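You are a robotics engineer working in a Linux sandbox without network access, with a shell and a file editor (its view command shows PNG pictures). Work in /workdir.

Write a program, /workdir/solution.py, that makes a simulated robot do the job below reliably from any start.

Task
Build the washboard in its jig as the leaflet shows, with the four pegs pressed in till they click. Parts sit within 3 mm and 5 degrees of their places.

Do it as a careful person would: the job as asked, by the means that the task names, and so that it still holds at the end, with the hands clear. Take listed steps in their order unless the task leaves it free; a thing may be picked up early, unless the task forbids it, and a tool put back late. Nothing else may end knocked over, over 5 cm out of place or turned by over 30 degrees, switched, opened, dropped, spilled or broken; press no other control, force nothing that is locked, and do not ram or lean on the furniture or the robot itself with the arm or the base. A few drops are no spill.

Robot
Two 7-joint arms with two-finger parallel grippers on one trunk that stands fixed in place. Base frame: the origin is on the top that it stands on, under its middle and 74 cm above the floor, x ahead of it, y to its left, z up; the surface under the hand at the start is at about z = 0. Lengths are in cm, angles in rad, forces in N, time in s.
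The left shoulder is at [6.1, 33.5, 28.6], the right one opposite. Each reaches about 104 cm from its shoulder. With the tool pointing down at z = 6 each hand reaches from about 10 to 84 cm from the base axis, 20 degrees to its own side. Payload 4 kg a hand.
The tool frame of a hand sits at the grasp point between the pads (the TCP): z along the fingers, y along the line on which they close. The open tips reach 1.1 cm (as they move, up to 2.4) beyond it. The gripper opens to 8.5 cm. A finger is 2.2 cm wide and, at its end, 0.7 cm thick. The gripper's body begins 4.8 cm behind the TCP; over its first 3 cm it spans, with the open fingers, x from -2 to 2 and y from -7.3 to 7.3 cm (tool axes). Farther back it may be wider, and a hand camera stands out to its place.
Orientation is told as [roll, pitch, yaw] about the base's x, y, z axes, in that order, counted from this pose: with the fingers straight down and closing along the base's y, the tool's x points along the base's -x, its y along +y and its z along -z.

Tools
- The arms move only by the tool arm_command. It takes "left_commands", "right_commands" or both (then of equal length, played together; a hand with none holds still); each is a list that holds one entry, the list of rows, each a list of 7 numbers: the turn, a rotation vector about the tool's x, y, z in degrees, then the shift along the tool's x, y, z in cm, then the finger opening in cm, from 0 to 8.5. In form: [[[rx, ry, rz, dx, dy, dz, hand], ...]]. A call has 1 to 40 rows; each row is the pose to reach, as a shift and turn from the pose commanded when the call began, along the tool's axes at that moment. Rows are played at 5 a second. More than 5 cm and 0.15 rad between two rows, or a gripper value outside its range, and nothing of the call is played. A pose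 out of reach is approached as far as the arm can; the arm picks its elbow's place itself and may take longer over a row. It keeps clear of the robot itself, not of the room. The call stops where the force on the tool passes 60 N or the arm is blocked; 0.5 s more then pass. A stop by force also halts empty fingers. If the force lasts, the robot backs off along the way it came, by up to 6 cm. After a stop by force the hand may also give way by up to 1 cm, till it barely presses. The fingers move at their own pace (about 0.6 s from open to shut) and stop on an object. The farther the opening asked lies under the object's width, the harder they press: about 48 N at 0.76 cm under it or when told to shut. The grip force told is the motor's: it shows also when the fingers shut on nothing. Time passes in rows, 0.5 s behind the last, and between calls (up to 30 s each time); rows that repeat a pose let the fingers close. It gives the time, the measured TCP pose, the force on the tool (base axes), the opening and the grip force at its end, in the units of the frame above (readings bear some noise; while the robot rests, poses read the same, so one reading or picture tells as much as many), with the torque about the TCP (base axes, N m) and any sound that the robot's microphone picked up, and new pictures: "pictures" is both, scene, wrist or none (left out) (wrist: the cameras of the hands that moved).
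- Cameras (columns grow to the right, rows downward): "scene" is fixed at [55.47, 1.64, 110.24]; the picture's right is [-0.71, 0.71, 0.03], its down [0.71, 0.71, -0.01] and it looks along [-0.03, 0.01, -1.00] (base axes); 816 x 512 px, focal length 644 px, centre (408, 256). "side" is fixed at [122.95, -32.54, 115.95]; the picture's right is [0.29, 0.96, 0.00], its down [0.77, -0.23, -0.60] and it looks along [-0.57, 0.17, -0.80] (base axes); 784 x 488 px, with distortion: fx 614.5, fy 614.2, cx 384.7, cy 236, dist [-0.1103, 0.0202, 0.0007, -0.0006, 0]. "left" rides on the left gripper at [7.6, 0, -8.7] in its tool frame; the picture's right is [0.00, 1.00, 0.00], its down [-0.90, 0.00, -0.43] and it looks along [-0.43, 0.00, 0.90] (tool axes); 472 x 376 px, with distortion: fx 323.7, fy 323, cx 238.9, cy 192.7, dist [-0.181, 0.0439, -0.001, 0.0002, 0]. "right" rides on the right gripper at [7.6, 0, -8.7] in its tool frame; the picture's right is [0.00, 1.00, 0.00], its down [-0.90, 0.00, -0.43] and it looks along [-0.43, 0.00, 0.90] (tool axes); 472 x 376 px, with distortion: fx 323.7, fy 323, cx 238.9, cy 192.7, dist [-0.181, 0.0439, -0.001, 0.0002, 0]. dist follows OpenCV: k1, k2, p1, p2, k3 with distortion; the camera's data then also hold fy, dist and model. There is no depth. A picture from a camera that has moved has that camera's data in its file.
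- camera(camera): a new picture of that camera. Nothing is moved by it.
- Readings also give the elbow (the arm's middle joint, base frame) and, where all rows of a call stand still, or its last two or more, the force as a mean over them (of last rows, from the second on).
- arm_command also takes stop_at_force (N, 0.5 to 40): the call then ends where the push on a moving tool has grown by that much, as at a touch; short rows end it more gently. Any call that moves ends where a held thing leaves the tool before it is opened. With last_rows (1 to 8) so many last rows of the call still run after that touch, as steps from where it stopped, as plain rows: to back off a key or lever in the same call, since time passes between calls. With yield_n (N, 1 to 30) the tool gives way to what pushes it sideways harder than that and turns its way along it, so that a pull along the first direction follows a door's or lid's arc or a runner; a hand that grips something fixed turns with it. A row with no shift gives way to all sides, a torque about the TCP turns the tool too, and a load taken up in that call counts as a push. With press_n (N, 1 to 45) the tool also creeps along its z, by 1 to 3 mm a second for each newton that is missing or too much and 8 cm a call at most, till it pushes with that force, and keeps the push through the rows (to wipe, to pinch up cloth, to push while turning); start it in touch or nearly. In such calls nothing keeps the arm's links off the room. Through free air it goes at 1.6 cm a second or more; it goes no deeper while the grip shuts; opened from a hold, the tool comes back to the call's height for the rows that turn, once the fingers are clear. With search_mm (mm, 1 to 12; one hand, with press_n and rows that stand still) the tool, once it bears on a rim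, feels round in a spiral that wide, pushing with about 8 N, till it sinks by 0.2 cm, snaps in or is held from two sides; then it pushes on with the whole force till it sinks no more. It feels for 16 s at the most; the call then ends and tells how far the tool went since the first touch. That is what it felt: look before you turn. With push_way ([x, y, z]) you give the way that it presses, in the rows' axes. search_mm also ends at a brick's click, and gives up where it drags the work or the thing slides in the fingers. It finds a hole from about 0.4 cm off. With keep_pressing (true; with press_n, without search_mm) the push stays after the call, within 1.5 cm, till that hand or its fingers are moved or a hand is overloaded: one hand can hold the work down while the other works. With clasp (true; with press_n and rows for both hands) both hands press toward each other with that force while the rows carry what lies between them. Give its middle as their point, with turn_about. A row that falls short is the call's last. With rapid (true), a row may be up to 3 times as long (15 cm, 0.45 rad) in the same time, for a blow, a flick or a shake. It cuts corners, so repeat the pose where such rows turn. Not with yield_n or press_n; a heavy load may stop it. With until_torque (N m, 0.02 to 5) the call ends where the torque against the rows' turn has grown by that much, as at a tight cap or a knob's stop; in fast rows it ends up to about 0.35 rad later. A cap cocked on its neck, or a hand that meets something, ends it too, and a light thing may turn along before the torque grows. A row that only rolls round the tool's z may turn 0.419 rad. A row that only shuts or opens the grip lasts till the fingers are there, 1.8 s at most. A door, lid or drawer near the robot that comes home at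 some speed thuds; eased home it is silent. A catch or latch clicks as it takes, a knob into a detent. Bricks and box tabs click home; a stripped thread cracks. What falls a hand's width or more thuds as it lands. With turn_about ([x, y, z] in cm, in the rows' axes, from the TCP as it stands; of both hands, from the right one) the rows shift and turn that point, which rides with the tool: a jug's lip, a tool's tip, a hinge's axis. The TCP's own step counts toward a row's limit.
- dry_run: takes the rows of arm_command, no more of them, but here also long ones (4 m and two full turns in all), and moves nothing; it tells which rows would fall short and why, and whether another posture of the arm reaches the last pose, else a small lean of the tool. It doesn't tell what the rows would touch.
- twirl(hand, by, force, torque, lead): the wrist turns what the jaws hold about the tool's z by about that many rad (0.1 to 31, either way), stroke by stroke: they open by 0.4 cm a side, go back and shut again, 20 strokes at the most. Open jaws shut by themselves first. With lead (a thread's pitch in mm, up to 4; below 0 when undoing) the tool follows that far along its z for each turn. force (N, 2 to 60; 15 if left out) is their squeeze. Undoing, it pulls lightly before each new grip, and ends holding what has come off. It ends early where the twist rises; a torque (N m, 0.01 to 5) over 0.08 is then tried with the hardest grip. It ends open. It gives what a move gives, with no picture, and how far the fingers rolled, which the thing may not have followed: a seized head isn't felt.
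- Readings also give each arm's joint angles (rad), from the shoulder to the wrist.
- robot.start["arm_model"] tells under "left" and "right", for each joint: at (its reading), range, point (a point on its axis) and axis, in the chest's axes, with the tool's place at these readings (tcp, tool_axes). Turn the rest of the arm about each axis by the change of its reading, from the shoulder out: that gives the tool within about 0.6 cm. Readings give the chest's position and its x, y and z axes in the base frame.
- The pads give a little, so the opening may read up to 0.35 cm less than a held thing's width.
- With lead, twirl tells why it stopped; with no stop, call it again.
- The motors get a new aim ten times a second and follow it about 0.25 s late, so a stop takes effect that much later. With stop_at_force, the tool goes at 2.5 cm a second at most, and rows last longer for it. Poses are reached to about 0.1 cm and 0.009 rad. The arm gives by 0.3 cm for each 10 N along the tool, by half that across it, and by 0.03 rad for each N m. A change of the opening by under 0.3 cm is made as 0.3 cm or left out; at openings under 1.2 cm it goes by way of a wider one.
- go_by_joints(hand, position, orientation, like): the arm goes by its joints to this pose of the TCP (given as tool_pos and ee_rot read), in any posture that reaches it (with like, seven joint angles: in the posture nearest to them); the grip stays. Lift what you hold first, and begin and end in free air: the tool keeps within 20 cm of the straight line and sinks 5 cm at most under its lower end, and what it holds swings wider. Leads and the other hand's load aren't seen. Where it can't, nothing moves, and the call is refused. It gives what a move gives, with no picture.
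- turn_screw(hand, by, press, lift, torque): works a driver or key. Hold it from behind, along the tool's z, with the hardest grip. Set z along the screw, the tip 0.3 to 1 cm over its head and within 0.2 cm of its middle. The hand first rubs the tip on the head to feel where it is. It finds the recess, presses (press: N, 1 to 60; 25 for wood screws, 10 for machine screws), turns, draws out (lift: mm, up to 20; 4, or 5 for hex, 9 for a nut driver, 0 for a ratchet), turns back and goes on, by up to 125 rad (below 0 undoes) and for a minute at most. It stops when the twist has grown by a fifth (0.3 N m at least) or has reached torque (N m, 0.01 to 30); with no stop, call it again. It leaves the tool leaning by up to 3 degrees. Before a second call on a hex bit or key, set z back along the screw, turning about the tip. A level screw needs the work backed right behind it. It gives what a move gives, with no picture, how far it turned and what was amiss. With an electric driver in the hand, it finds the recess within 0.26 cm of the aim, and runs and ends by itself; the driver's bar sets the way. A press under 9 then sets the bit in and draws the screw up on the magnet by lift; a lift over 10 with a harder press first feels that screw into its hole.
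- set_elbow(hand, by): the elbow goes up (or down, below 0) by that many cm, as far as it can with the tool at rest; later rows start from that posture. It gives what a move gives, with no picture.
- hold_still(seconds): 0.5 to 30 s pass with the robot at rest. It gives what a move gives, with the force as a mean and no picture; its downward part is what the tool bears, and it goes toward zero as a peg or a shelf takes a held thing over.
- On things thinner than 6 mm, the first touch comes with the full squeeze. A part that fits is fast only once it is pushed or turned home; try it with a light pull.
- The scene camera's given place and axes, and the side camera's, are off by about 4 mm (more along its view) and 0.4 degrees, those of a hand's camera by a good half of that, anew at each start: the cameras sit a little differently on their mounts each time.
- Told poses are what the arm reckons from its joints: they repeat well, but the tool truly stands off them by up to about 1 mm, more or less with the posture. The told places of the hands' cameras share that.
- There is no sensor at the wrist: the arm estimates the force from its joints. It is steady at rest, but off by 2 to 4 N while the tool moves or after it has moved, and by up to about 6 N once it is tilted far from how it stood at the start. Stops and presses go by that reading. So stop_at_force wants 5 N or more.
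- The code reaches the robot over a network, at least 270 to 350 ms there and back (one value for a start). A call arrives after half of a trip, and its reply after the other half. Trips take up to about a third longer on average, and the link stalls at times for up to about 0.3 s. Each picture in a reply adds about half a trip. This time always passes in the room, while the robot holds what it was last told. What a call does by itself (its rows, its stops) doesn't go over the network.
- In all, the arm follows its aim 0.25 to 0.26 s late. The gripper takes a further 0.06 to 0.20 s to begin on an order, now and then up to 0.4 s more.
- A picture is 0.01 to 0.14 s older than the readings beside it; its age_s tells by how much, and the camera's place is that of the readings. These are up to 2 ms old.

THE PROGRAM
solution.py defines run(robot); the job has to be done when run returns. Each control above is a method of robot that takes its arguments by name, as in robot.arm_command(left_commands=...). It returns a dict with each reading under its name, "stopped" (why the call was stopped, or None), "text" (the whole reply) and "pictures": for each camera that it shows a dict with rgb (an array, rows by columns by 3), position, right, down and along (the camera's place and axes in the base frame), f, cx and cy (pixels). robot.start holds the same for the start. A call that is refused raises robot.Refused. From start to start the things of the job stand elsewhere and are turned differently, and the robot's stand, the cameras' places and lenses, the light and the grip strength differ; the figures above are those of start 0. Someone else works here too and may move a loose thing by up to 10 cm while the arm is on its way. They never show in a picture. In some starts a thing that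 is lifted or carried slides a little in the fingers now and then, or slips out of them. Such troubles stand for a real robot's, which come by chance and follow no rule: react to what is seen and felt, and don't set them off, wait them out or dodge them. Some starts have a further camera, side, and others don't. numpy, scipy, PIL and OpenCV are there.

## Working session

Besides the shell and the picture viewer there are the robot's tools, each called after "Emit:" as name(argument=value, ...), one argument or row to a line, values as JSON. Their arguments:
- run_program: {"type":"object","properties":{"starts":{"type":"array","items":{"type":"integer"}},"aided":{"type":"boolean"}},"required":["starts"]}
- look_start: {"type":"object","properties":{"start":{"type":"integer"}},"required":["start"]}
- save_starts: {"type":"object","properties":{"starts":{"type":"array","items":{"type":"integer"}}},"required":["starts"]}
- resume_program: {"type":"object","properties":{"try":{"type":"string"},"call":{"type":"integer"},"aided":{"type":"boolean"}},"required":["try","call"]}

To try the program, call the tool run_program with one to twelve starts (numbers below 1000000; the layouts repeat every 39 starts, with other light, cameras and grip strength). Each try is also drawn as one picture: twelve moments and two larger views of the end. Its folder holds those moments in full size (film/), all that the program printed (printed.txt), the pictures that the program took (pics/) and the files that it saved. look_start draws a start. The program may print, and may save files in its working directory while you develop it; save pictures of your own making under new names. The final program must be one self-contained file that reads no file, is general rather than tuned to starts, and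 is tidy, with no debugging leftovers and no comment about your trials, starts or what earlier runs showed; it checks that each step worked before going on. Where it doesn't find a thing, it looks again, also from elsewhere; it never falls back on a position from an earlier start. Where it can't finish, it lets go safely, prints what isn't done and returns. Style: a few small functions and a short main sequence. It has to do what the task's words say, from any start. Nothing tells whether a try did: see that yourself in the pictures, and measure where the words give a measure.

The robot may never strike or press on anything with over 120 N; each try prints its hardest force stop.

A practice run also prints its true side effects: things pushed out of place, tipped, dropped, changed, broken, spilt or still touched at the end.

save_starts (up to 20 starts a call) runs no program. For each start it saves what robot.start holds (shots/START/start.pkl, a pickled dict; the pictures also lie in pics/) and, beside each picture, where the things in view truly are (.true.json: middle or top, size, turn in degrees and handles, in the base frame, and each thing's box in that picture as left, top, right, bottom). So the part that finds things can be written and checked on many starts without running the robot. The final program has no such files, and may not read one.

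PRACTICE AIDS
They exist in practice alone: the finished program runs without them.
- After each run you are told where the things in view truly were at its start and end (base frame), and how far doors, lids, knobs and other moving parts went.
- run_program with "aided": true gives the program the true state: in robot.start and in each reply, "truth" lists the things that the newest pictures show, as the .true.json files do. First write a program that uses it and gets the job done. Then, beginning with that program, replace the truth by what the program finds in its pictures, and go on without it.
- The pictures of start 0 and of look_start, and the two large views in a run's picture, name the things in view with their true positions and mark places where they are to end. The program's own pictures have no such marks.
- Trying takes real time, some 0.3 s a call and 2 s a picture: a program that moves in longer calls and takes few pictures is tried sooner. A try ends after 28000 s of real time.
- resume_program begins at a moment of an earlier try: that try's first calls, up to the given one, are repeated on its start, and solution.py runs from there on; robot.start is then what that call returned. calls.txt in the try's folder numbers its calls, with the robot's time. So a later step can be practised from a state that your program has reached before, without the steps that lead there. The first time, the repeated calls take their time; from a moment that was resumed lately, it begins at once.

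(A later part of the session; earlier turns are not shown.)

```bash
cd /workdir && cat src/60_bench.py src/70_work.py
```

```text
# ---------------------------------------------------------------- the bench

COUNTS = {"leg": 2, "rail": 4, "peg": 4}           # of all other kinds there is one
TRAYS = {"rail tray": "rail", "panel tray": "ribbed panel", "leg tray": "leg"}   # and what is on its side toward -x
LOOKOUTS = ((42, 36, 40, -1.57, 0), (66, 28, 36, np.pi, 0.45), (62, 10, 36, np.pi, 0.3), (46, 8, 38, 1.4, 0),
            (30, 20, 40, np.pi, 0))                # x, y, z, yaw and tilt of the left tool; the right one mirrors them
IN_HAND = np.array([0.4, 0.06, 0.4, 0.01, 0.05, 0.01])   # how far a load may move, along and about the tool's axes
SLIDES = {"leg": 2.0, "rail": 5.0, "peg": 0.5, **dict.fromkeys(BOARDS, 3.8)}   # how far it may slide and still be held
WALL = box((-38, 0, 50), (10, 100, 50))            # the table ends at a wall; in the frame of the rail tray
BORNE_OUT = 0.4                                    # the least support of a measurement


def bears_out(pose, support, before):
    """Whether to believe a measurement; less will do if it shows no change."""
    return support > BORNE_OUT or (support > 0.7 * BORNE_OUT and distance(pose, before) < 0.12)


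class Bench:
    """The arms and all that is known of the things on the table."""

    def __init__(self, robot):
        self.robot = robot
        self.arms = [Arm(robot, "left"), Arm(robot, "right")]
        self.bases = [box((*place[:2], 15), (5.5, 5.5, 15)) for place in (0 * UP, *(arm.shoulder for arm in self.arms))]
        self.things = []
        self.leads = {}      # by kind: places to look near
        self.refuted = []    # things that turned out not to be there
        self.hints = []      # things as they would be if they had slipped into their seat
        self.tried = []      # tool poses at which a part was looked at or gripped: next time, others are better

    def all(self, kind, built=None):
        return [thing for thing in self.things if thing.kind == kind and built in (None, thing.built)]

    def missing(self, kind):
        return COUNTS.get(kind, 1) - len(self.all(kind))

    def forget(self, thing):
        self.things.remove(thing)
        self.leads[thing.kind] = [thing.pose[:3, 3], *self.leads.get(thing.kind, [])[-1:]]

    def boxes(self, *but):
        """The boxes of all things on the table but these, which may also be given by their kind."""
        but = [*but, *(arm.load for arm in self.arms)]
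        return [one for thing in self.things if thing not in but and thing.kind not in but for one in thing.boxes()]

    def wall(self):
        return [one for tray in self.all("rail tray") for one in placed(tray.pose, [WALL])]

    def solids(self, arm, *but):
        """What the arm has to keep clear of; the other one is at rest by then, unless it holds something."""
        other, = (one for one in self.arms if one is not arm)
        upper_arm = box(other.shoulder + (2, 0, 18), (7, 5, 26))
        hand = [box(self.lookout(other, 0)[:3, 3] + 20 * UP, (8, 6, 22))]
        if other.load:
            hand = [box(ball[:3], [0.9 * ball[3]] * 3) for ball in hand_balls(other.gap)[1]]
            hand = placed(other.pose, hand + other.load_boxes())
        return [TABLE, *self.wall(), upper_arm, *hand, *self.boxes(*but)]

    def free(self, arm, poses):
        """At which of the poses the arm and its load are well clear of everything."""
        return arm.clearance(poses, max(arm.gap, arm.opening), self.solids(arm), box_points(arm.load_boxes())) > 1.2

    @staticmethod
    def lookout(arm, number, aside=0.0):
        """A pose high over the table; the first is where the arm rests."""
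        x, y, z, yaw, tilt = LOOKOUTS[number]
        side = np.sign(arm.shoulder[1])
        return level(x - 4 * aside, side * (y + 6 * aside), z, side * (yaw + 0.4 * aside)) @ DOWN @ turn(y=tilt)

    def wake(self):
        """Raise both arms and bring them to rest in the posture that all later moves start from."""
        for arm in self.arms:
            calibrate(arm, [], [])
            arm.rise_to(38)
        for arm in self.arms:
            arm.go_by_joints(self.lookout(arm, 0))

    def rest(self, arm):
        if distance(arm.aim, self.lookout(arm, 0)) > 1:
            arm.travel(self.lookout(arm, 0), self.solids(arm))

    def travel(self, arm, pose):
        """Take the arm to the pose clear of everything, with the other arm out of the way."""
        for other in self.arms:
            if other is not arm and not other.load:
                self.rest(other)
        if not arm.way_to(pose, self.solids(arm)):
            self.rest(arm)
        arm.travel(pose, self.solids(arm))

    def views_from(self, arm, poses, opening=OPEN):
        """Pictures from the poses, or from higher up where something is near; some may be out of reach."""
        views, arm.opening = [], 0 if arm.load else opening
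        for pose in poses:
            tries = np.array([arm.raised(pose, by) for by in (0, 3, 6, 10)])
            free = self.free(arm, tries)
            if free.any() and arm.way_to(tries[free][0], self.solids(arm)):
                self.travel(arm, tries[free][0])
                views.append(arm.look())
        return views

    def look_over(self, arm, pose, height):
        """Two pictures from above a tool pose, one from each side."""
        across = pose[:3, 1] * [1, 1, 0] / norm(pose[:2, 1])
        sides = [arm.raised(frame(side * across) @ pose, height) for side in (-4, 4)]
        return self.views_from(arm, sorted(sides, key=lambda side: distance(side, arm.aim)), 6.5)

    def look_closely(self, arms, point, nearest, *but, facing=None):
        """Three pictures of a point, side by side, from where a hand has the best view of it past all things but these.

        facing is the direction from which it is seen best, if that is not from above.
        """
        around, boxes, options = point + np.r_[np.eye(3), -np.eye(2, 3)], self.boxes(*but), []
        for arm in arms:
            arm.opening = 0 if arm.load else OPEN
            for way, tilt, farther in product(AROUND[::2], (0, 0.45 if facing is None else -0.4), (0, 5, 11)):
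                middle = arm.looking_at(point, way @ DOWN @ turn(y=tilt), nearest + farther)
                poses = np.array([middle @ shift(y=y) for y in (-5, 0, 5)])
                room = arm.posture(poses)[3].min()
                if room > 0 and self.free(arm, poses).all():
                    hid = np.mean([hidden(eye, around, boxes) for eye in (poses @ arm.camera)[:, :3, 3]])
                    slant = tilt / 3 if facing is None else 2 * facing @ (middle @ arm.camera)[:3, 2]
                    effort = distance(arm.aim, middle) / 200 + angle_between(arm.aim, middle) / 30
                    effort += arm.across(poses).max()
                    again = sum(distance(middle, pose) < 6 and angle_between(middle, pose) < 0.8 for pose in self.tried)
                    options.append((hid + farther / 30 + slant + effort + 0.15 * again - min(room, 0.4), arm, poses))
        if not options:
            return []
        _, arm, poses = min(options, key=lambda option: option[0])
        self.tried.append(poses[1])
        return self.views_from(arm, poses)

    def measure(self, views, thing, spread=None, pivot=None):
        """Correct the pose of a thing that has hardly moved; True if the pictures bear it out."""
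        pose, support = refit(views, thing, thing.spread if spread is None else spread, self.boxes(thing), pivot)
        if thing.kind == "peg":
            plum = [view.in_tint(*PEG_TINT) for view in views]
            support = max(support, stands_out(plum, Thing("peg", pose), self.boxes(thing)))
        seen = bears_out(pose, support, thing.pose)
        if seen:
            thing.pose = pose
        return seen

    def measure_load(self, arm, freedom=1.0):
        """Correct how the load sits in the hand, unless it is hidden; False if the picture does not bear it out."""
        view = arm.look(at_load=True)
        arm.load.pose = view.tool @ arm.hold
        shown, whole = (len(sighting(view, arm.load, arm.load.pose, boxes)[1]) for boxes in (self.boxes(), []))
        if shown < whole / 2:
            return True
        pivot = level(*apply(view.tool, (0, 0, 1.8)), heading(view.tool @ turn(z=np.pi / 2)) - np.pi / 2)
        spread = IN_HAND * freedom * [0.2 if arm.load.kind == "peg" else 1, 1, 1, 1, 1, 1]
        far = SLIDES[arm.load.kind] * spread[2] / IN_HAND[2]
        ribs = (0, -0.5, 0.5) if arm.load.kind == "ribbed panel" else (0,)
        slides = [(x, 0, -by, 0, 0, 0) for x, by in product(ribs, np.arange(0.4, far, 0.4))]
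        pose, support = refit([view], arm.load, spread, self.boxes(), pivot, slides)
        beyond_tips = arm.load.kind == "peg" and head_of(inv(view.tool) @ pose)[2] > tip_reach(arm.width) + 0.1
        seen = bears_out(pose, support, arm.load.pose) and not beyond_tips
        if seen:
            arm.load.pose, arm.hold = pose, inv(view.tool) @ pose
        return seen


# ---------------------------------------------------------------- taking stock


def guesses(bench, views, kind, anyhow):
    """Where things of a kind may be, as confirm() takes them; anyhow, if they may have fallen."""
    def rated(pose, fallen, score, odds):
        thing = Thing(kind, pose, fallen)
        doubts = sum(not apart(thing, other) for other in bench.refuted if other.kind == kind)
        score *= all(apart(thing, other) for other in bench.all(kind))
        score *= all(beyond(pose[:3, 3], *one) > 0 for one in wall)
        return score * odds * 0.7 ** doubts * credit(thing, boxes, 1.3), thing, score

    boxes, wall = bench.boxes(), bench.wall()
    looks = [(LAID_OUT[kind], False, bench.boxes(*TRAYS))] if kind in LAID_OUT else []
    looks += [(look, True, bench.boxes("jig", *TRAYS)) for look in FALLEN.get(kind, []) if anyhow]
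    found = [rated(hint.pose, True, 2.2, 1.0) for hint in bench.hints if hint.kind == kind != "peg"]
    for look, fallen, masks in looks:
        regions = [(place, (25, 25) if fallen else (12, 12), 1.0) for place in bench.leads.get(kind, [])]
        regions += [] if kind in TRAYS else [(*WHOLE_TABLE, 0.6)]
        found += surest([rated(pose, fallen, score / look.least, odds) for middle, half, odds in regions
                         for pose, score in scan(views, look, middle, half, masks + bench.bases, 12)],
                        5 + 3 * bench.missing(kind))
    if kind == "peg" and bench.hints[0].kind == "peg":
        found += [rated(pose, True, score / PEG_ON_TOP.least, 0.8)
                  for pose, score in scan(views, PEG_ON_TOP, bench.all("jig")[0].pose[:3, 3], (18, 18), [], 6)]
    return found


def search(bench, views, kind, anyhow=False):
    """Add the things of a kind that are still missing, as far as the pictures show them, and give them."""
    count = bench.missing(kind)
    found = confirm(views, guesses(bench, views, kind, anyhow), bench.boxes(), count) if count else []
    bench.things += found
    return found


def face(thing, side, point):
    """Of the two poses of a thing that look alike from above, give it the one that has the point on this side."""
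    if apply(inv(thing.pose), point) @ side < 0:
        thing.pose = thing.pose @ turn(z=np.pi)


def search_tray(bench, views, kind):
    """Look for a tray under the parts that were laid out on it."""
    parts = [part.pose[:3, 3] for part in bench.all(TRAYS[kind], False) if not part.fallen]
    if parts:
        bench.leads.setdefault(kind, [np.median(parts, axis=0)])
    for tray in search(bench, views, kind):
        face(tray, (-1, 0, 0), bench.leads[kind][0])
        if kind == "rail tray":
            bench.leads["peg"] = [tray.pose[:3, 3]]
            bench.refuted += [Thing("peg", tray.pose @ shift(-3.2, y, 1.5)) for y in 2 * HOLDERS]    # the dark sockets


def still_stands(bench, views, part):
    """False if pictures from afar and from near show that a built part is not in its place."""
    def gone(pictures):
        return 0 < refit(pictures, part, part.spread, bench.boxes(part))[1] < 0.35

    return not (gone(views) and gone(bench.look_closely(bench.arms, part.pose[:3, 3], 34, part)))


def recheck(bench, views):
    """Follow the jig with what is built in it, and forget the parts that are not where they were."""
    for jig in bench.all("jig"):
        before = jig.pose
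        if not bench.measure(views, jig):
            bench.forget(jig)
            if not search(bench, views, "jig"):
                bench.things.append(jig)
        for thing in bench.things:
            if thing.built:
                thing.pose = bench.all("jig")[0].pose @ inv(before) @ thing.pose
    bench.things = [thing for thing in bench.things if thing.built or thing.kind != "peg"]
    for thing in bench.things[:]:
        if thing.built:
            if thing.kind in ("leg", "rail") and not still_stands(bench, views, thing):
                bench.forget(thing)
        elif not bench.measure(views, thing) and thing.kind in FALLEN:
            bench.forget(thing)


def survey(bench):
    """Look the table over, again from other places if need be, till all that is needed has been found."""
    kinds = ["leg", "jig", "head board", "leaflet", "rail", "ribbed panel"]
    kinds += ["peg"] * (len(bench.all("leg", True)) == 2)
    first = not bench.things
    for aside in (0, 1, -0.5):
        seen = {arm: bench.views_from(arm, [bench.lookout(arm, k, aside) for k in range(len(LOOKOUTS))])
                for arm in bench.arms}
        views = sum(seen.values(), [])
        recheck(bench, views)
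        for kind in kinds:
            for lead in bench.leads.get(kind, [])[:1] if bench.missing(kind) and not first else []:
                views += bench.look_closely(bench.arms, lead * [1, 1, 0] + 5 * aside * UP, 46)
            if first and kind == "ribbed panel":
                bench.leads[kind] = [board.pose[:3, 3] for board in bench.all("head board")]
            search(bench, views, kind, anyhow=not first or aside != 0)
            if first and kind in ("leg", "rail"):
                for arm in bench.arms:
                    calibrate(arm, seen[arm], [*bench.all("leg"), *bench.all("rail"), *bench.all("jig")])
        for kind in TRAYS:
            search_tray(bench, views, kind)
        for leaflet, jig in product(bench.all("leaflet"), bench.all("jig")):
            face(leaflet, (0, -1, 0), jig.pose[:3, 3])
        if not any(map(bench.missing, kinds)):
            break


# ---------------------------------------------------------------- planning a move

SPARE = 1.2                                        # how much wider than a part the fingers are beside it
EITHER_WAY = [np.eye(4), turn(z=np.pi)]
FEET = {"leg": 1.0, "rail": RAIL_END, "peg": PEG_HALF, **dict.fromkeys(BOARDS, BOARD_HALF_HEIGHT)}   # below the origin

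# How to move a part: the pose that it is taken to have, the tool's pose in its frame, the openings of the fingers
# on it and beside it, and its turn in the seat.
Plan = namedtuple("Plan", "part pose arm grasp openings way")
< truncated lines 282-440 >
...d}")
        arm.play([shift(z=0.1) @ take])
    arm.set_opening(0)
    if abs(arm.gap - arm.width + 0.1) > 0.3:
        raise Stuck(f"the fingers missed the {part.kind}")
    square = untwist(inv(arm.pose) @ take) * [1, 0, 1, 0, 1, 0]     # the pads centre the part and set it square
    arm.load, arm.hold, part.source = part, twist(square) @ inv(grasp), part.pose


def pick(bench, choice):
    """Take the part and lift it clear of its holder."""
    part, arm = choice.part, choice.arm
    grip(bench, choice)
    if part.kind != "peg":                        # down there, a peg's shadow may pass for its head
        bench.measure_load(arm, 1 if part.fallen else (2, 1, 0.05, 1, 0.05, 1))
    low, height = arm.aim, part.pose[2, 3]
    if not (arm.feel(shift(z=4) @ low, 30, step=0.5) and load_seen(bench, arm) and part.pose[2, 3] > height + 2.5):
        arm.feel(low, 8, step=0.3)
        release(arm)
        raise Stuck(f"the {part.kind} did not come up with the hand")


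def load_seen(bench, arm):
    """Measure the load, if need be again from higher up; True if a picture bears it out."""
    for _ in range(2):
        if bench.measure_load(arm):
            return True
        arm.go(arm.raised(arm.aim, 2))
    return bench.measure_load(arm)


def release(arm):
    arm.load = None
    arm.set_opening(arm.width + SPARE)
    arm.go(arm.raised(arm.aim, 6))


def set_down(bench, arm, pose):
    """Set the load down on something flat, at this pose."""
    bench.travel(arm, arm.raised(pose @ inv(arm.hold), 3.5))
    bench.measure_load(arm)
    if arm.feel(shift(z=1) @ pose @ inv(arm.hold), 8, step=0.4):
        arm.feel(shift(z=-0.1) @ pose @ inv(arm.hold), 6)
    arm.load.fallen = True
    release(arm)


# How a part is set down: the height of its origin, its lie, and the turns of it that are as good.
RESTS = {"leg": (1, np.eye(4), [np.eye(4)]), "rail": (RAIL_END, np.eye(4), EITHER_WAY),
         "peg": (PEG_HEAD, turn(y=np.pi / 2), AROUND)}


def resting_places(bench, part):
    """Seats for the part on the free part of the leg tray, those with most room around them first."""
    for tray in bench.all("leg tray") if part.kind in RESTS else []:
        height, lie, spins = RESTS[part.kind]
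        places = np.array([shift(x, y, TRAY_TOP + height) @ yaw
                           for x, y, yaw in product((0, -6, 6, -12, 12), (0, -3, 3), AROUND[::2])])
        points = np.array([apply(place @ lie, box_points(part.shape.boxes)) for place in places])
        on_tray = (np.abs(points[..., :2]) < (19, 7)).all((1, 2))
        room = on_tray * gaps(apply(tray.pose, points), 0, bench.boxes(part, tray), 5)
        turns = [shift(z=drop) @ lie @ spin for drop, spin in product((0, 0.35, 0.7, 1.05), spins)]
        for place in tray.pose @ places[np.argsort(-room, kind="stable")[:min(24, np.sum(room > 1.5))]]:
            yield Seat(part.kind, [], place.copy, turns, 1)


def lay_out(bench, part, seat):
    """Set the part down so that a hand can take it to the seat; True if there was a way to."""
    lying = part.pose
    for rest in resting_places(bench, part):
        choice = plan(bench, [part], rest)
        part.pose = rest.where() @ rest.turns[0]
        onward = choice and plan(bench, [part], seat)
        part.pose = lying
        if onward:
            pick(bench, choice)
            set_down(bench, choice.arm, rest.where() @ choice.way)
            return True
    return False


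def hand_over(bench, part, seat):
    """Have one hand take a lying board and hold it out upright to the other; gives the other's plan, or None."""
    lying = part.pose
    for (z, x), (giver, taker) in product(product((20, 25, 30), (58, 50)), (bench.arms, bench.arms[::-1])):
        place = level(x, 0, z, np.pi * (giver.shoulder[1] < 0))
        held_out = Seat(part.kind, [], place.copy, [turn(z=yaw) for yaw in (0, -0.4, 0.4)], 1)
        giving = plan(bench, [part], held_out, [giver])
        part.pose = place @ giving.way if giving else lying
        taking = giving and plan(bench, [part], seat, [taker])
        part.pose = lying
        if taking:
            pick(bench, giving)
            bench.travel(giver, place @ giving.way @ inv(giver.hold))
            bench.measure_load(giver)
            grip(bench, taking._replace(pose=part.pose @ inv(place @ giving.way) @ taking.pose))
            giver.load, part.source = None, giving.pose
            giver.set_opening(giver.width + SPARE)
            giver.go(giver.aim @ shift(z=-8))
            return taking
    return None


def ways_out(bench, part):
    """Level shifts that give a lying part more room for a hand, the best first."""
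    middle, points, boxes = part.pose[:3, 3], box_points(part.boxes()), bench.boxes(part)
    points[:, 2] = points[:, 2].min() + 0.6
    shifts = np.array([length * way[:3, 0] for length, way in product((2, 4, 6, 9, 12), AROUND)])
    rooms = np.array([gaps(points + share * shifts[:, None], 0, boxes, 3) for share in np.linspace(0, 1, 7)])
    overhead = gaps((middle + 10 * UP + np.r_[shifts, [0 * UP]])[:, None], 0, boxes, 10)
    outward = middle - bench.all("jig")[0].pose[:3, 3]
    inward = norm(outward) - norm(outward + shifts, axis=1)
    gains = rooms[-1] - rooms[0] + 0.4 * (overhead[:-1] - overhead[-1]) + 0.03 * inward - 0.1 * norm(shifts, axis=1)
    gains[rooms.min(0) < rooms[0] - 0.2] = 0
    return shifts[np.argsort(-gains)[:np.sum(gains > 0)]]


def drag(bench, part):
    """Slide a lying part clear of what hems it in, with the shut fingers pressed on it; True if there was a way to."""
    if part.kind == "peg" or np.ptp(box_points(part.boxes())[:, 2]) > 7:
        return False
    thickness = {"leg": 1.0, "rail": 1.2}.get(part.kind, 0.3)
    poses = frame(part.pose[:3, 3] + (thickness + tip_reach(0)) * UP) @ np.array(AROUND) @ DOWN
    arms = sorted(bench.arms, key=lambda arm: norm(arm.shoulder - part.pose[:3, 3]))
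    for by, arm in product(ways_out(bench, part)[:12], arms):
        strains = np.max([strain(bench, arm, part, frame(share * by) @ poses, [0], 4) for share in (0, 0.5, 1)], axis=0)
        if np.isfinite(strains.min()):
            arm.opening, start = 0, poses[strains.argmin()]
            bench.travel(arm, arm.raised(start, 3))
            if arm.feel(shift(z=-1) @ start, 6):
                raise not_there(bench, part)
            arm.play([arm.aim] * 5 + line(arm.aim, frame(by) @ arm.aim, 0.65), press_n=8)
            part.pose, part.fallen = frame(by) @ part.pose, True
            arm.go(arm.raised(arm.aim, 6))
            return True
    return False


def tip_over(bench, leg):
    """Push over a leg that stands on edge, with the shut fingers rising along its face."""
    options, upright = [], level(*leg.pose[:3, 3], heading(leg.pose))
    for arm, way, spin in product(bench.arms, EITHER_WAY, EITHER_WAY):
        tips = np.array([upright @ way @ shift(0, y, z) for y, z in ((-2.4, -0.1), (-1.8, -0.1), (0.2, 1.7))])
        poses = tips @ spin @ DOWN @ shift(z=-tip_reach(0))
        flat = box_points(placed(upright @ way @ shift(y=2.6), leg.shape.boxes))
        room = gaps(flat[None] * [1, 1, 0] + 2.2 * UP, 0, bench.boxes(leg))[0]
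        options.append((strain(bench, arm, leg, poses, [0], 4).max() - room, arm, poses))
    cost, arm, poses = min(options, key=lambda option: option[0])
    if np.isfinite(cost):
        arm.opening = 0
        bench.travel(arm, arm.raised(poses[0], 4))
        if not all(arm.feel(pose, 8, step=0.3) for pose in poses):
            print("the fingers met something beside the leg")


def fetch(bench, seat):
    """Pick up a part for the seat, one that has fallen first; gives the plan for it."""
    parts = sorted(bench.all(seat.kind, False), key=lambda part: not part.fallen)
    if len(parts) > 1 and not parts[0].fallen:
        handiest = plan(bench, parts, seat)
        parts.sort(key=lambda part: not (handiest and part is handiest.part))
    for part in parts:
        if part.kind == "leg" and part.pose[2, 2] < 0.5:
            tip_over(bench, part)
            raise Stuck("the leg stood on edge", part)
        for tries in range(4):
            look_at_part(bench, part, seat)
            choice = plan(bench, [part], seat)
            if choice:
                pick(bench, choice)
                return choice
            choice = part.kind == "head board" and part.fallen and hand_over(bench, part, seat)
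            if choice:
                return choice
            if tries == 3 or not (lay_out(bench, part, seat) or drag(bench, part)):
                break
    raise Stuck(f"there is no {seat.kind} that a hand can take to its place")


# ---------------------------------------------------------------- seating a part


def measure_supports(bench, arm, seat, tool):
    """Measure what bears the seat, with the hand as it is to come there, else from where it can be seen."""
    spots = sorted(apply(seat.where(), seat.feet), key=lambda spot: norm(spot - arm.aim[:3, 3]))
    upright, height = tool[2, 2] < -0.8, seat.depth + (5 if seat.kind == "rail" else 3)
    if upright:
        shifts = [(spot - apply(tool, (4, 0, 0))) * [1, 1, 0] for spot in spots] if len(seat.supports) > 1 else [0 * UP]
        views = [view for by in shifts for view in bench.look_over(arm, frame(by) @ tool, height)]
        if all([bench.measure(views, support) for support in seat.supports]):
            return
    views = [view for spot in spots for view in bench.look_closely([arm], spot + seat.depth * UP, 17, *seat.supports)]
    if not all([bench.measure(views, support) for support in seat.supports]):
        raise Stuck(f"what is to bear the {seat.kind} is not where it was")


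def height_in(seat, arm):
    """How far the load is above its place, at the foot where it is highest."""
    return (apply(arm.pose @ arm.hold, seat.feet) - apply(seat.where(), seat.feet))[:, 2].max()


def lower(bench, arm, seat, height, force, step):
    """Feel straight down till the load is at this height above its place; True if it got there."""
    beyond_it = 0.45 if seat.kind == "peg" else 0.1      # a peg has to be pushed, and the arm gives
    arm.feel(shift(z=height - beyond_it - height_in(seat, arm)) @ arm.aim, force, step)
    bench.measure_load(arm)
    return height_in(seat, arm) < height + (0.7 if seat.kind in BOARDS else 0.3)    # grooves hide how a board lies


def ease_home(bench, arm, seat):
    """Push a load that sticks in its seat while it is moved a little to and fro; True if it went home."""
    nudges = [shift(x, y) for x, y in ((0, 0), (0, 0.2), (0, -0.2), (0.2, 0), (-0.2, 0), (0, 0))]
    rows = [seat.where() @ nudge @ inv(seat.where()) @ arm.aim for nudge in nudges for _ in range(4)]
    arm.play(rows, press_n=18, push_way=(-arm.aim[2, :3]).tolist())
    bench.measure_load(arm)
    return height_in(seat, arm) < 0.2


def sidle(arm, seat, tool):
    """Take a board in between the tenons, to this tool pose: one corner first, which nudges its rail aside."""
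    foot, slant = tool @ arm.hold @ shift(z=-BOARD_HALF_HEIGHT), 1 / np.ptp(seat.spots)
    steps = ((-0.3, 2.2, slant), (-0.3, 1.35, slant), (0.25, 1.35, slant), (0.25, 0.5, 0), (0, 0.5, 0))
    first, *others = (foot @ shift(x, z=z) @ turn(y=lean) @ inv(foot) @ tool for x, z, lean in steps)
    arm.go(first)
    return all(arm.feel(pose, 8, step=0.25) for pose in others)


def pecks(seat, ring):
    """Small changes of a seat's pose to try in turn: none, then those on a ring."""
    pitch = ring * 0.1
    angles = np.linspace(0, 2 * np.pi, 4 * ring + 3)[1:]
    shifts = [shift(pitch * np.cos(angle), pitch * np.sin(angle)) for angle in angles]
    turns = [turn(z=side * 2 * pitch / np.ptp(seat.spots)) for side in (-1, 1) if len(seat.spots) > 1]
    return [np.eye(4), *turns, *shifts] if ring else [np.eye(4)] * 2


def insert(bench, arm, seat, way):
    """Lower the load into its seat; if it catches, lift it and try again, later on a little to one side."""
    def tool(height, peck=np.eye(4)):
        return shift(z=height - end) @ seat.where() @ peck @ way @ inv(arm.hold)

    def goes_in(peck):
        if grooved and not sidle(arm, seat, tool(hover, peck)):
            return False
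        arm.settle(tool(hover, peck), apply(arm.hold, seat.feet))
        if not lower(bench, arm, seat, entry, 14 if seat.kind == "peg" else 8, 0.1):
            return False
        return not entry or lower(bench, arm, seat, end, 18, 0.3) or (not end and ease_home(bench, arm, seat))

    grooved = seat.kind in BOARDS and seat.supports
    hover = seat.depth + (-1.4 if grooved else 0.25)
    entry, end = max(0, seat.depth - (3 if seat.kind in BOARDS else 0.5)), way[2, 3]
    for ring in (0, 1, 2):
        if seat.supports:
            measure_supports(bench, arm, seat, tool(0))
        bench.measure_load(arm)
        bench.travel(arm, arm.raised(tool(seat.depth), 2.5))
        if not load_seen(bench, arm):
            raise Stuck(f"the {seat.kind} has turned in the hand")
        for peck in pecks(seat, ring):
            if goes_in(peck):
                return
            arm.go(shift(z=seat.depth + 0.8 - height_in(seat, arm)) @ arm.aim, step=1)
        arm.go(arm.raised(arm.aim, 3))
    raise Stuck(f"the {seat.kind} does not go into its place")


def sits(bench, arms, part, seat, views=()):
    """Look whether the part sits in the seat, and if so count it as built."""
    before, spread = part.pose, (0.05 if part.kind in BOARDS else 0.3, 0.3, 0.3, 0.01, 0.015, 0.05)
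    part.pose = seat.where()
    top = part.pose[:3, 3] + FEET[part.kind] * UP
    seen = bench.measure(views, part, spread) or bench.measure(bench.look_closely(arms, top, 20, part), part, spread)
    off = inv(seat.where()) @ part.pose
    part.built = seen and norm(apply(off, seat.feet) - seat.feet, axis=1).max() < 0.33 and abs(heading(off)) < 0.09
    part.pose = seat.where() @ level(*off[:2, 3], 0, heading(off)) if part.built else part.pose if seen else before
    return part.built


def bring(bench, seat):
    """Bring a loose part into the seat; gives the arm that holds it there."""
    bench.hints = [Thing(seat.kind, shift(z=share * seat.depth) @ seat.where()) for share in (0, 0.5, 1)]
    choice = fetch(bench, seat)
    insert(bench, choice.arm, seat, choice.way)
    return choice.arm


def built_in(bench, seat):
    return next((part for part in bench.all(seat.kind, True) if distance(part.pose, seat.where()) < 2), None)


def put_in(bench, seat):
    """Fill the seat, unless a part has slipped into it, and see that the part sits; gives the part."""
    for part in bench.all(seat.kind, False):
        if distance(part.pose, seat.where()) < 1 and sits(bench, bench.arms, part, seat):
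            return part
    arm = bring(bench, seat)
    part = arm.load
    release(arm)
    part.pose, part.fallen = seat.where(), True
    if not sits(bench, [arm], part, seat, bench.look_over(arm, arm.aim, 3)):
        raise Stuck(f"the {part.kind} does not sit in its place", part)
    return part
```

```bash
cd /workdir && sed -n 1,175p src/70_work.py
```

```text
# ---------------------------------------------------------------- planning a move

SPARE = 1.2                                        # how much wider than a part the fingers are beside it
EITHER_WAY = [np.eye(4), turn(z=np.pi)]
FEET = {"leg": 1.0, "rail": RAIL_END, "peg": PEG_HALF, **dict.fromkeys(BOARDS, BOARD_HALF_HEIGHT)}   # below the origin

# How to move a part: the pose that it is taken to have, the tool's pose in its frame, the openings of the fingers
# on it and beside it, and its turn in the seat.
Plan = namedtuple("Plan", "part pose arm grasp openings way")


class Seat:
    """A place for a part.

    supports are the things that bear it, and where() gives its pose on them; it may be let go at
    any of the turns of that pose. It goes in by depth, and meets the supports at spots along its x.
    """

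    def __init__(self, kind, supports, where, turns, depth, spots=(0,)):
        self.kind, self.supports, self.where, self.turns, self.depth = kind, supports, where, turns, depth
        self.spots = spots
        self.feet = np.array([(x, 0, -FEET[kind]) for x in spots])


def grasp_set(width, ways, spare=SPARE):
    """From pairs of a pose of the finger tips and what speaks against it: tool poses, costs and the openings."""
    tips, costs = map(np.array, zip(*ways))
    return tips @ shift(z=-tip_reach(width)), costs + 0.6 * (SPARE - spare), (width, width + spare)


def from_above(z, tilts=(0, -0.25, 0.25), x=0.0, cost=0.0):
    return [(shift(x, z=z) @ way @ DOWN @ turn(y=tilt), cost + abs(tilt)) for way, tilt in product(EITHER_WAY, tilts)]


def aslant(about, slants, spins, depths, sides=(0,), cost=0.0):
    """The finger tips by depths beyond the origin of a frame, with the hand at slants in degrees to its z."""
    return [(about @ spin @ turn(y=slant) @ DOWN @ shift(side, z=depth) @ way,
             cost + 0.3 * min(slant, 0.5) + 0.7 * (max(depths) - depth) + 0.5 * abs(side))
            for slant, spin, depth, side, way in product(np.radians(slants), spins, depths, sides, EITHER_WAY)]


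LYING = (45, 60, 75, 90, 105)
ASIDE = (0, -0.35, 0.35, -0.7, 0.7)
BY_ITS_FACES = grasp_set(0.6, from_above(BOARD_HALF_HEIGHT - 3.4))
BY_ITS_EDGES = [way for z, slant in product((0, -2, -4), (60, 75, 90, 105))    # a tip's corner passes its mid-plane
                for way in aslant(shift(0, 1.1 * abs(np.cos(np.radians(slant))), z), [slant], [AROUND[6]],
                                  (0.9, 0.6, 0.35, 0.19), cost=1 - 0.05 * z)]
BY_ITS_SIDES = [way for x, z in product((0, -2, 2, -4, 4), (-0.6, -0.3, 0, 0.3))
                for way in from_above(z, (0, -0.25, 0.25, -0.5, 0.5), x, 0.1 * abs(x) + z + 0.6)]
BY_ITS_BODY = [way for z in (2.5, 0.5, 4.5)
               for way in aslant(shift(z=z), LYING, AROUND[::6], (0.9, 0.5, 0.1), cost=1.5 + 0.1 * abs(z - 2.5))]
BY_ITS_HEAD = aslant(shift(z=0.45), (0, 30, *LYING, 120, 135, 150, 165), AROUND, (0.75, 0.5, 0.3), ASIDE)
BY_HEAD_AND_TIP = [way for spin, skew in product(AROUND, np.radians([0, -35, 35, -55, 55]))
                   for way in aslant(spin @ turn(np.pi / 2) @ turn(z=skew), [0], [np.eye(4)], (0.75, 0.5, 0.3), ASIDE,
                                     cost=1 + abs(skew))]
GRASPS = {
    "leg": [grasp_set(3.2, BY_ITS_SIDES, spare) for spare in (SPARE, 0.5)],
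    "rail": [grasp_set(2.4, from_above(RAIL_END - 5.6)),
             *(grasp_set(2.4, BY_ITS_BODY, spare) for spare in (SPARE, 0.5))],
    "head board": [BY_ITS_FACES, *(grasp_set(5.9, BY_ITS_EDGES, spare) for spare in (SPARE, 0.5))],
    "ribbed panel": [BY_ITS_FACES],
    "peg": [grasp_set(width, ways, spare)
            for width, ways in ((1.9, BY_ITS_HEAD), (2.3, BY_HEAD_AND_TIP)) for spare in (SPARE, 0.35)],
}


def strain(bench, arm, part, poses, openings, rise):
    """For tool poses at a part: below 0 if the arm is easy there and higher by rise, infinite if it can't be there."""
    room, free, higher = np.zeros(len(poses)), np.full(len(poses), 0.2), poses.copy()
    higher[:, 2, 3] += rise
    able = (poses[:, 2, 2] < 0.05) & (np.abs(poses[:, 2, 1]) < 0.45)
    if able.any():
        room[able] = np.minimum(arm.posture(poses[able])[3], arm.posture(higher[able])[3])
    able = room > 0
    for opening in openings:
        if able.any():
            free[able] = np.minimum(free[able], arm.clearance(poses[able], opening, bench.solids(arm, part)))
            able &= free > 0.02
    return np.where(able, arm.across(poses) - np.minimum(room, 0.5) - free, np.inf)


def awkwardness(bench, arm, part, seat, tools):
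    """For the tool at each turn of a seat: a cost for a poor view of it, and for letting go above it."""
    cost = 0.9 * np.sqrt(np.array(seat.turns)[:, 2, 3]) + 0.6 * np.maximum(-tools[:, 2, 0], 0) * bool(seat.supports)
    if seat.kind == "rail" and seat.supports:
        foot, boxes = apply(seat.where(), [(x, 0, -4.5) for x in (-1.3, 1.3)]), bench.boxes(part)
        cost += [hidden(eye + 2 * UP, foot, boxes).mean() for eye in (tools @ arm.camera)[:, :3, 3]]
    return cost


def plan(bench, parts, seat, arms=None):
    """The best plan to bring one of the parts to the seat; None if there is no way."""
    goals, rises = seat.where() @ np.array(seat.turns), seat.depth + 1 - np.array(seat.turns)[:, 2, 3]
    flips = [np.eye(4)] + [turn(*np.pi * axis) for axis in np.eye(3) if seat.kind in BOARDS and parts[0].fallen]
    best, least = None, np.inf
    for (grasps, costs, openings), part, flip, arm in product(GRASPS[seat.kind], parts, flips, arms or bench.arms):
        if costs.min() - 1.4 >= least:
            continue
        pose = part.pose @ flip
        taking = costs + strain(bench, arm, part, pose @ grasps, openings, 4)
        taking += sum(np.abs((pose @ grasps - tool) * [1, 1, 1, 0.2]).max((1, 2)) < 0.2 for tool in bench.tried)
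        for k in np.argsort(taking)[:np.isfinite(taking).sum()]:
            if taking[k] - 0.7 >= least:
                break
            tools = goals @ grasps[k]
            total = taking[k] + strain(bench, arm, part, tools, openings, rises)
            if total.min() < least:
                total += awkwardness(bench, arm, part, seat, tools)
            j = total.argmin()
            ends = shift(z=4) @ pose @ grasps[k], shift(z=rises[j]) @ tools[j]
            load = placed(inv(grasps[k]), part.shape.boxes)
            if (total[j] < least and route(arm, *ends, bench.solids(arm, part), openings[1], load, [0.5])
                    and route(arm, bench.lookout(arm, 0), ends[0], bench.solids(arm), openings[1], [], [0.5])):
                best, least = Plan(part, pose, arm, grasps[k], openings, seat.turns[j]), total[j]
    return best


# ---------------------------------------------------------------- taking a part


def not_there(bench, part, support=0.0):
    """Doubt the part's place, twice over if nothing speaks for it."""
    bench.refuted += [Thing(part.kind, part.pose)] * (2 if support < 0.3 else 1)
    return Stuck(f"the {part.kind} is not where it was", part)


def right_way_up(bench, rail):
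    """The pose of a fallen rail that has its z toward the end with the hole; if both are hidden, each gets its turn."""
    def likely(pose):
        end = pose @ shift(z=RAIL_END)
        if abs(pose[2, 2]) > 0.8:
            return pose[2, 2]
        views = bench.look_closely(bench.arms, end[:3, 3], 17, rail, facing=pose[:3, 2])
        return hole_seen(views, end, bench.boxes(rail))

    return max([rail.pose @ turn(y=np.pi), rail.pose], key=likely)


def look_at_part(bench, part, seat):
    """Measure a loose part from near, if may be with the hand as it is to take it."""
    rough = None if part.fallen else plan(bench, [part], seat)
    if part.kind == "peg":
        views = bench.look_closely(bench.arms, head_of(part.pose), 17, part)
        pose, support = peg_at(views, head_of(part.pose), bench.boxes(part)) if views else (None, 0)
    elif rough:
        pose, support = best_fit(bench.look_over(rough.arm, rough.pose @ rough.grasp, 9), part, bench.boxes(part))
    else:
        pose, support = best_fit(bench.look_closely(bench.arms, part.pose[:3, 3], 23, part), part, bench.boxes(part))
    if support < (0.42 if part.kind == "peg" else 0.35):
        raise not_there(bench, part, support)
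    part.pose = pose
    if part.kind == "rail" and part.fallen:
        part.pose = right_way_up(bench, part)


def grip(bench, choice):
    """Close the fingers on the part."""
    part, arm, grasp = choice.part, choice.arm, choice.grasp
    part.pose, arm.width = choice.pose, choice.openings[0]
    bench.tried.append(part.pose @ grasp)
    arm.set_opening(choice.openings[1])
    bench.travel(arm, arm.raised(part.pose @ grasp, 3 if part.kind == "peg" else 7))
    if not bench.measure([arm.look()], part, (0.5, 0.5, 0.003, 0.001, 0.001, 0.03), frame(part.pose[:3, 3])):
        raise Stuck(f"the {part.kind} has moved", part)
    take = part.pose @ grasp
    if not arm.feel(take, 10, step=0.4):
        if distance(arm.pose, take) > 0.6:
            raise Stuck(f"the fingers met something beside the {part.kind}")
        arm.play([shift(z=0.1) @ take])
    arm.set_opening(0)
    if abs(arm.gap - arm.width + 0.1) > 0.3:
        raise Stuck(f"the fingers missed the {part.kind}")
    square = untwist(inv(arm.pose) @ take) * [1, 0, 1, 0, 1, 0]     # the pads centre the part and set it square
    arm.load, arm.hold, part.source = part, twist(square) @ inv(grasp), part.pose
```

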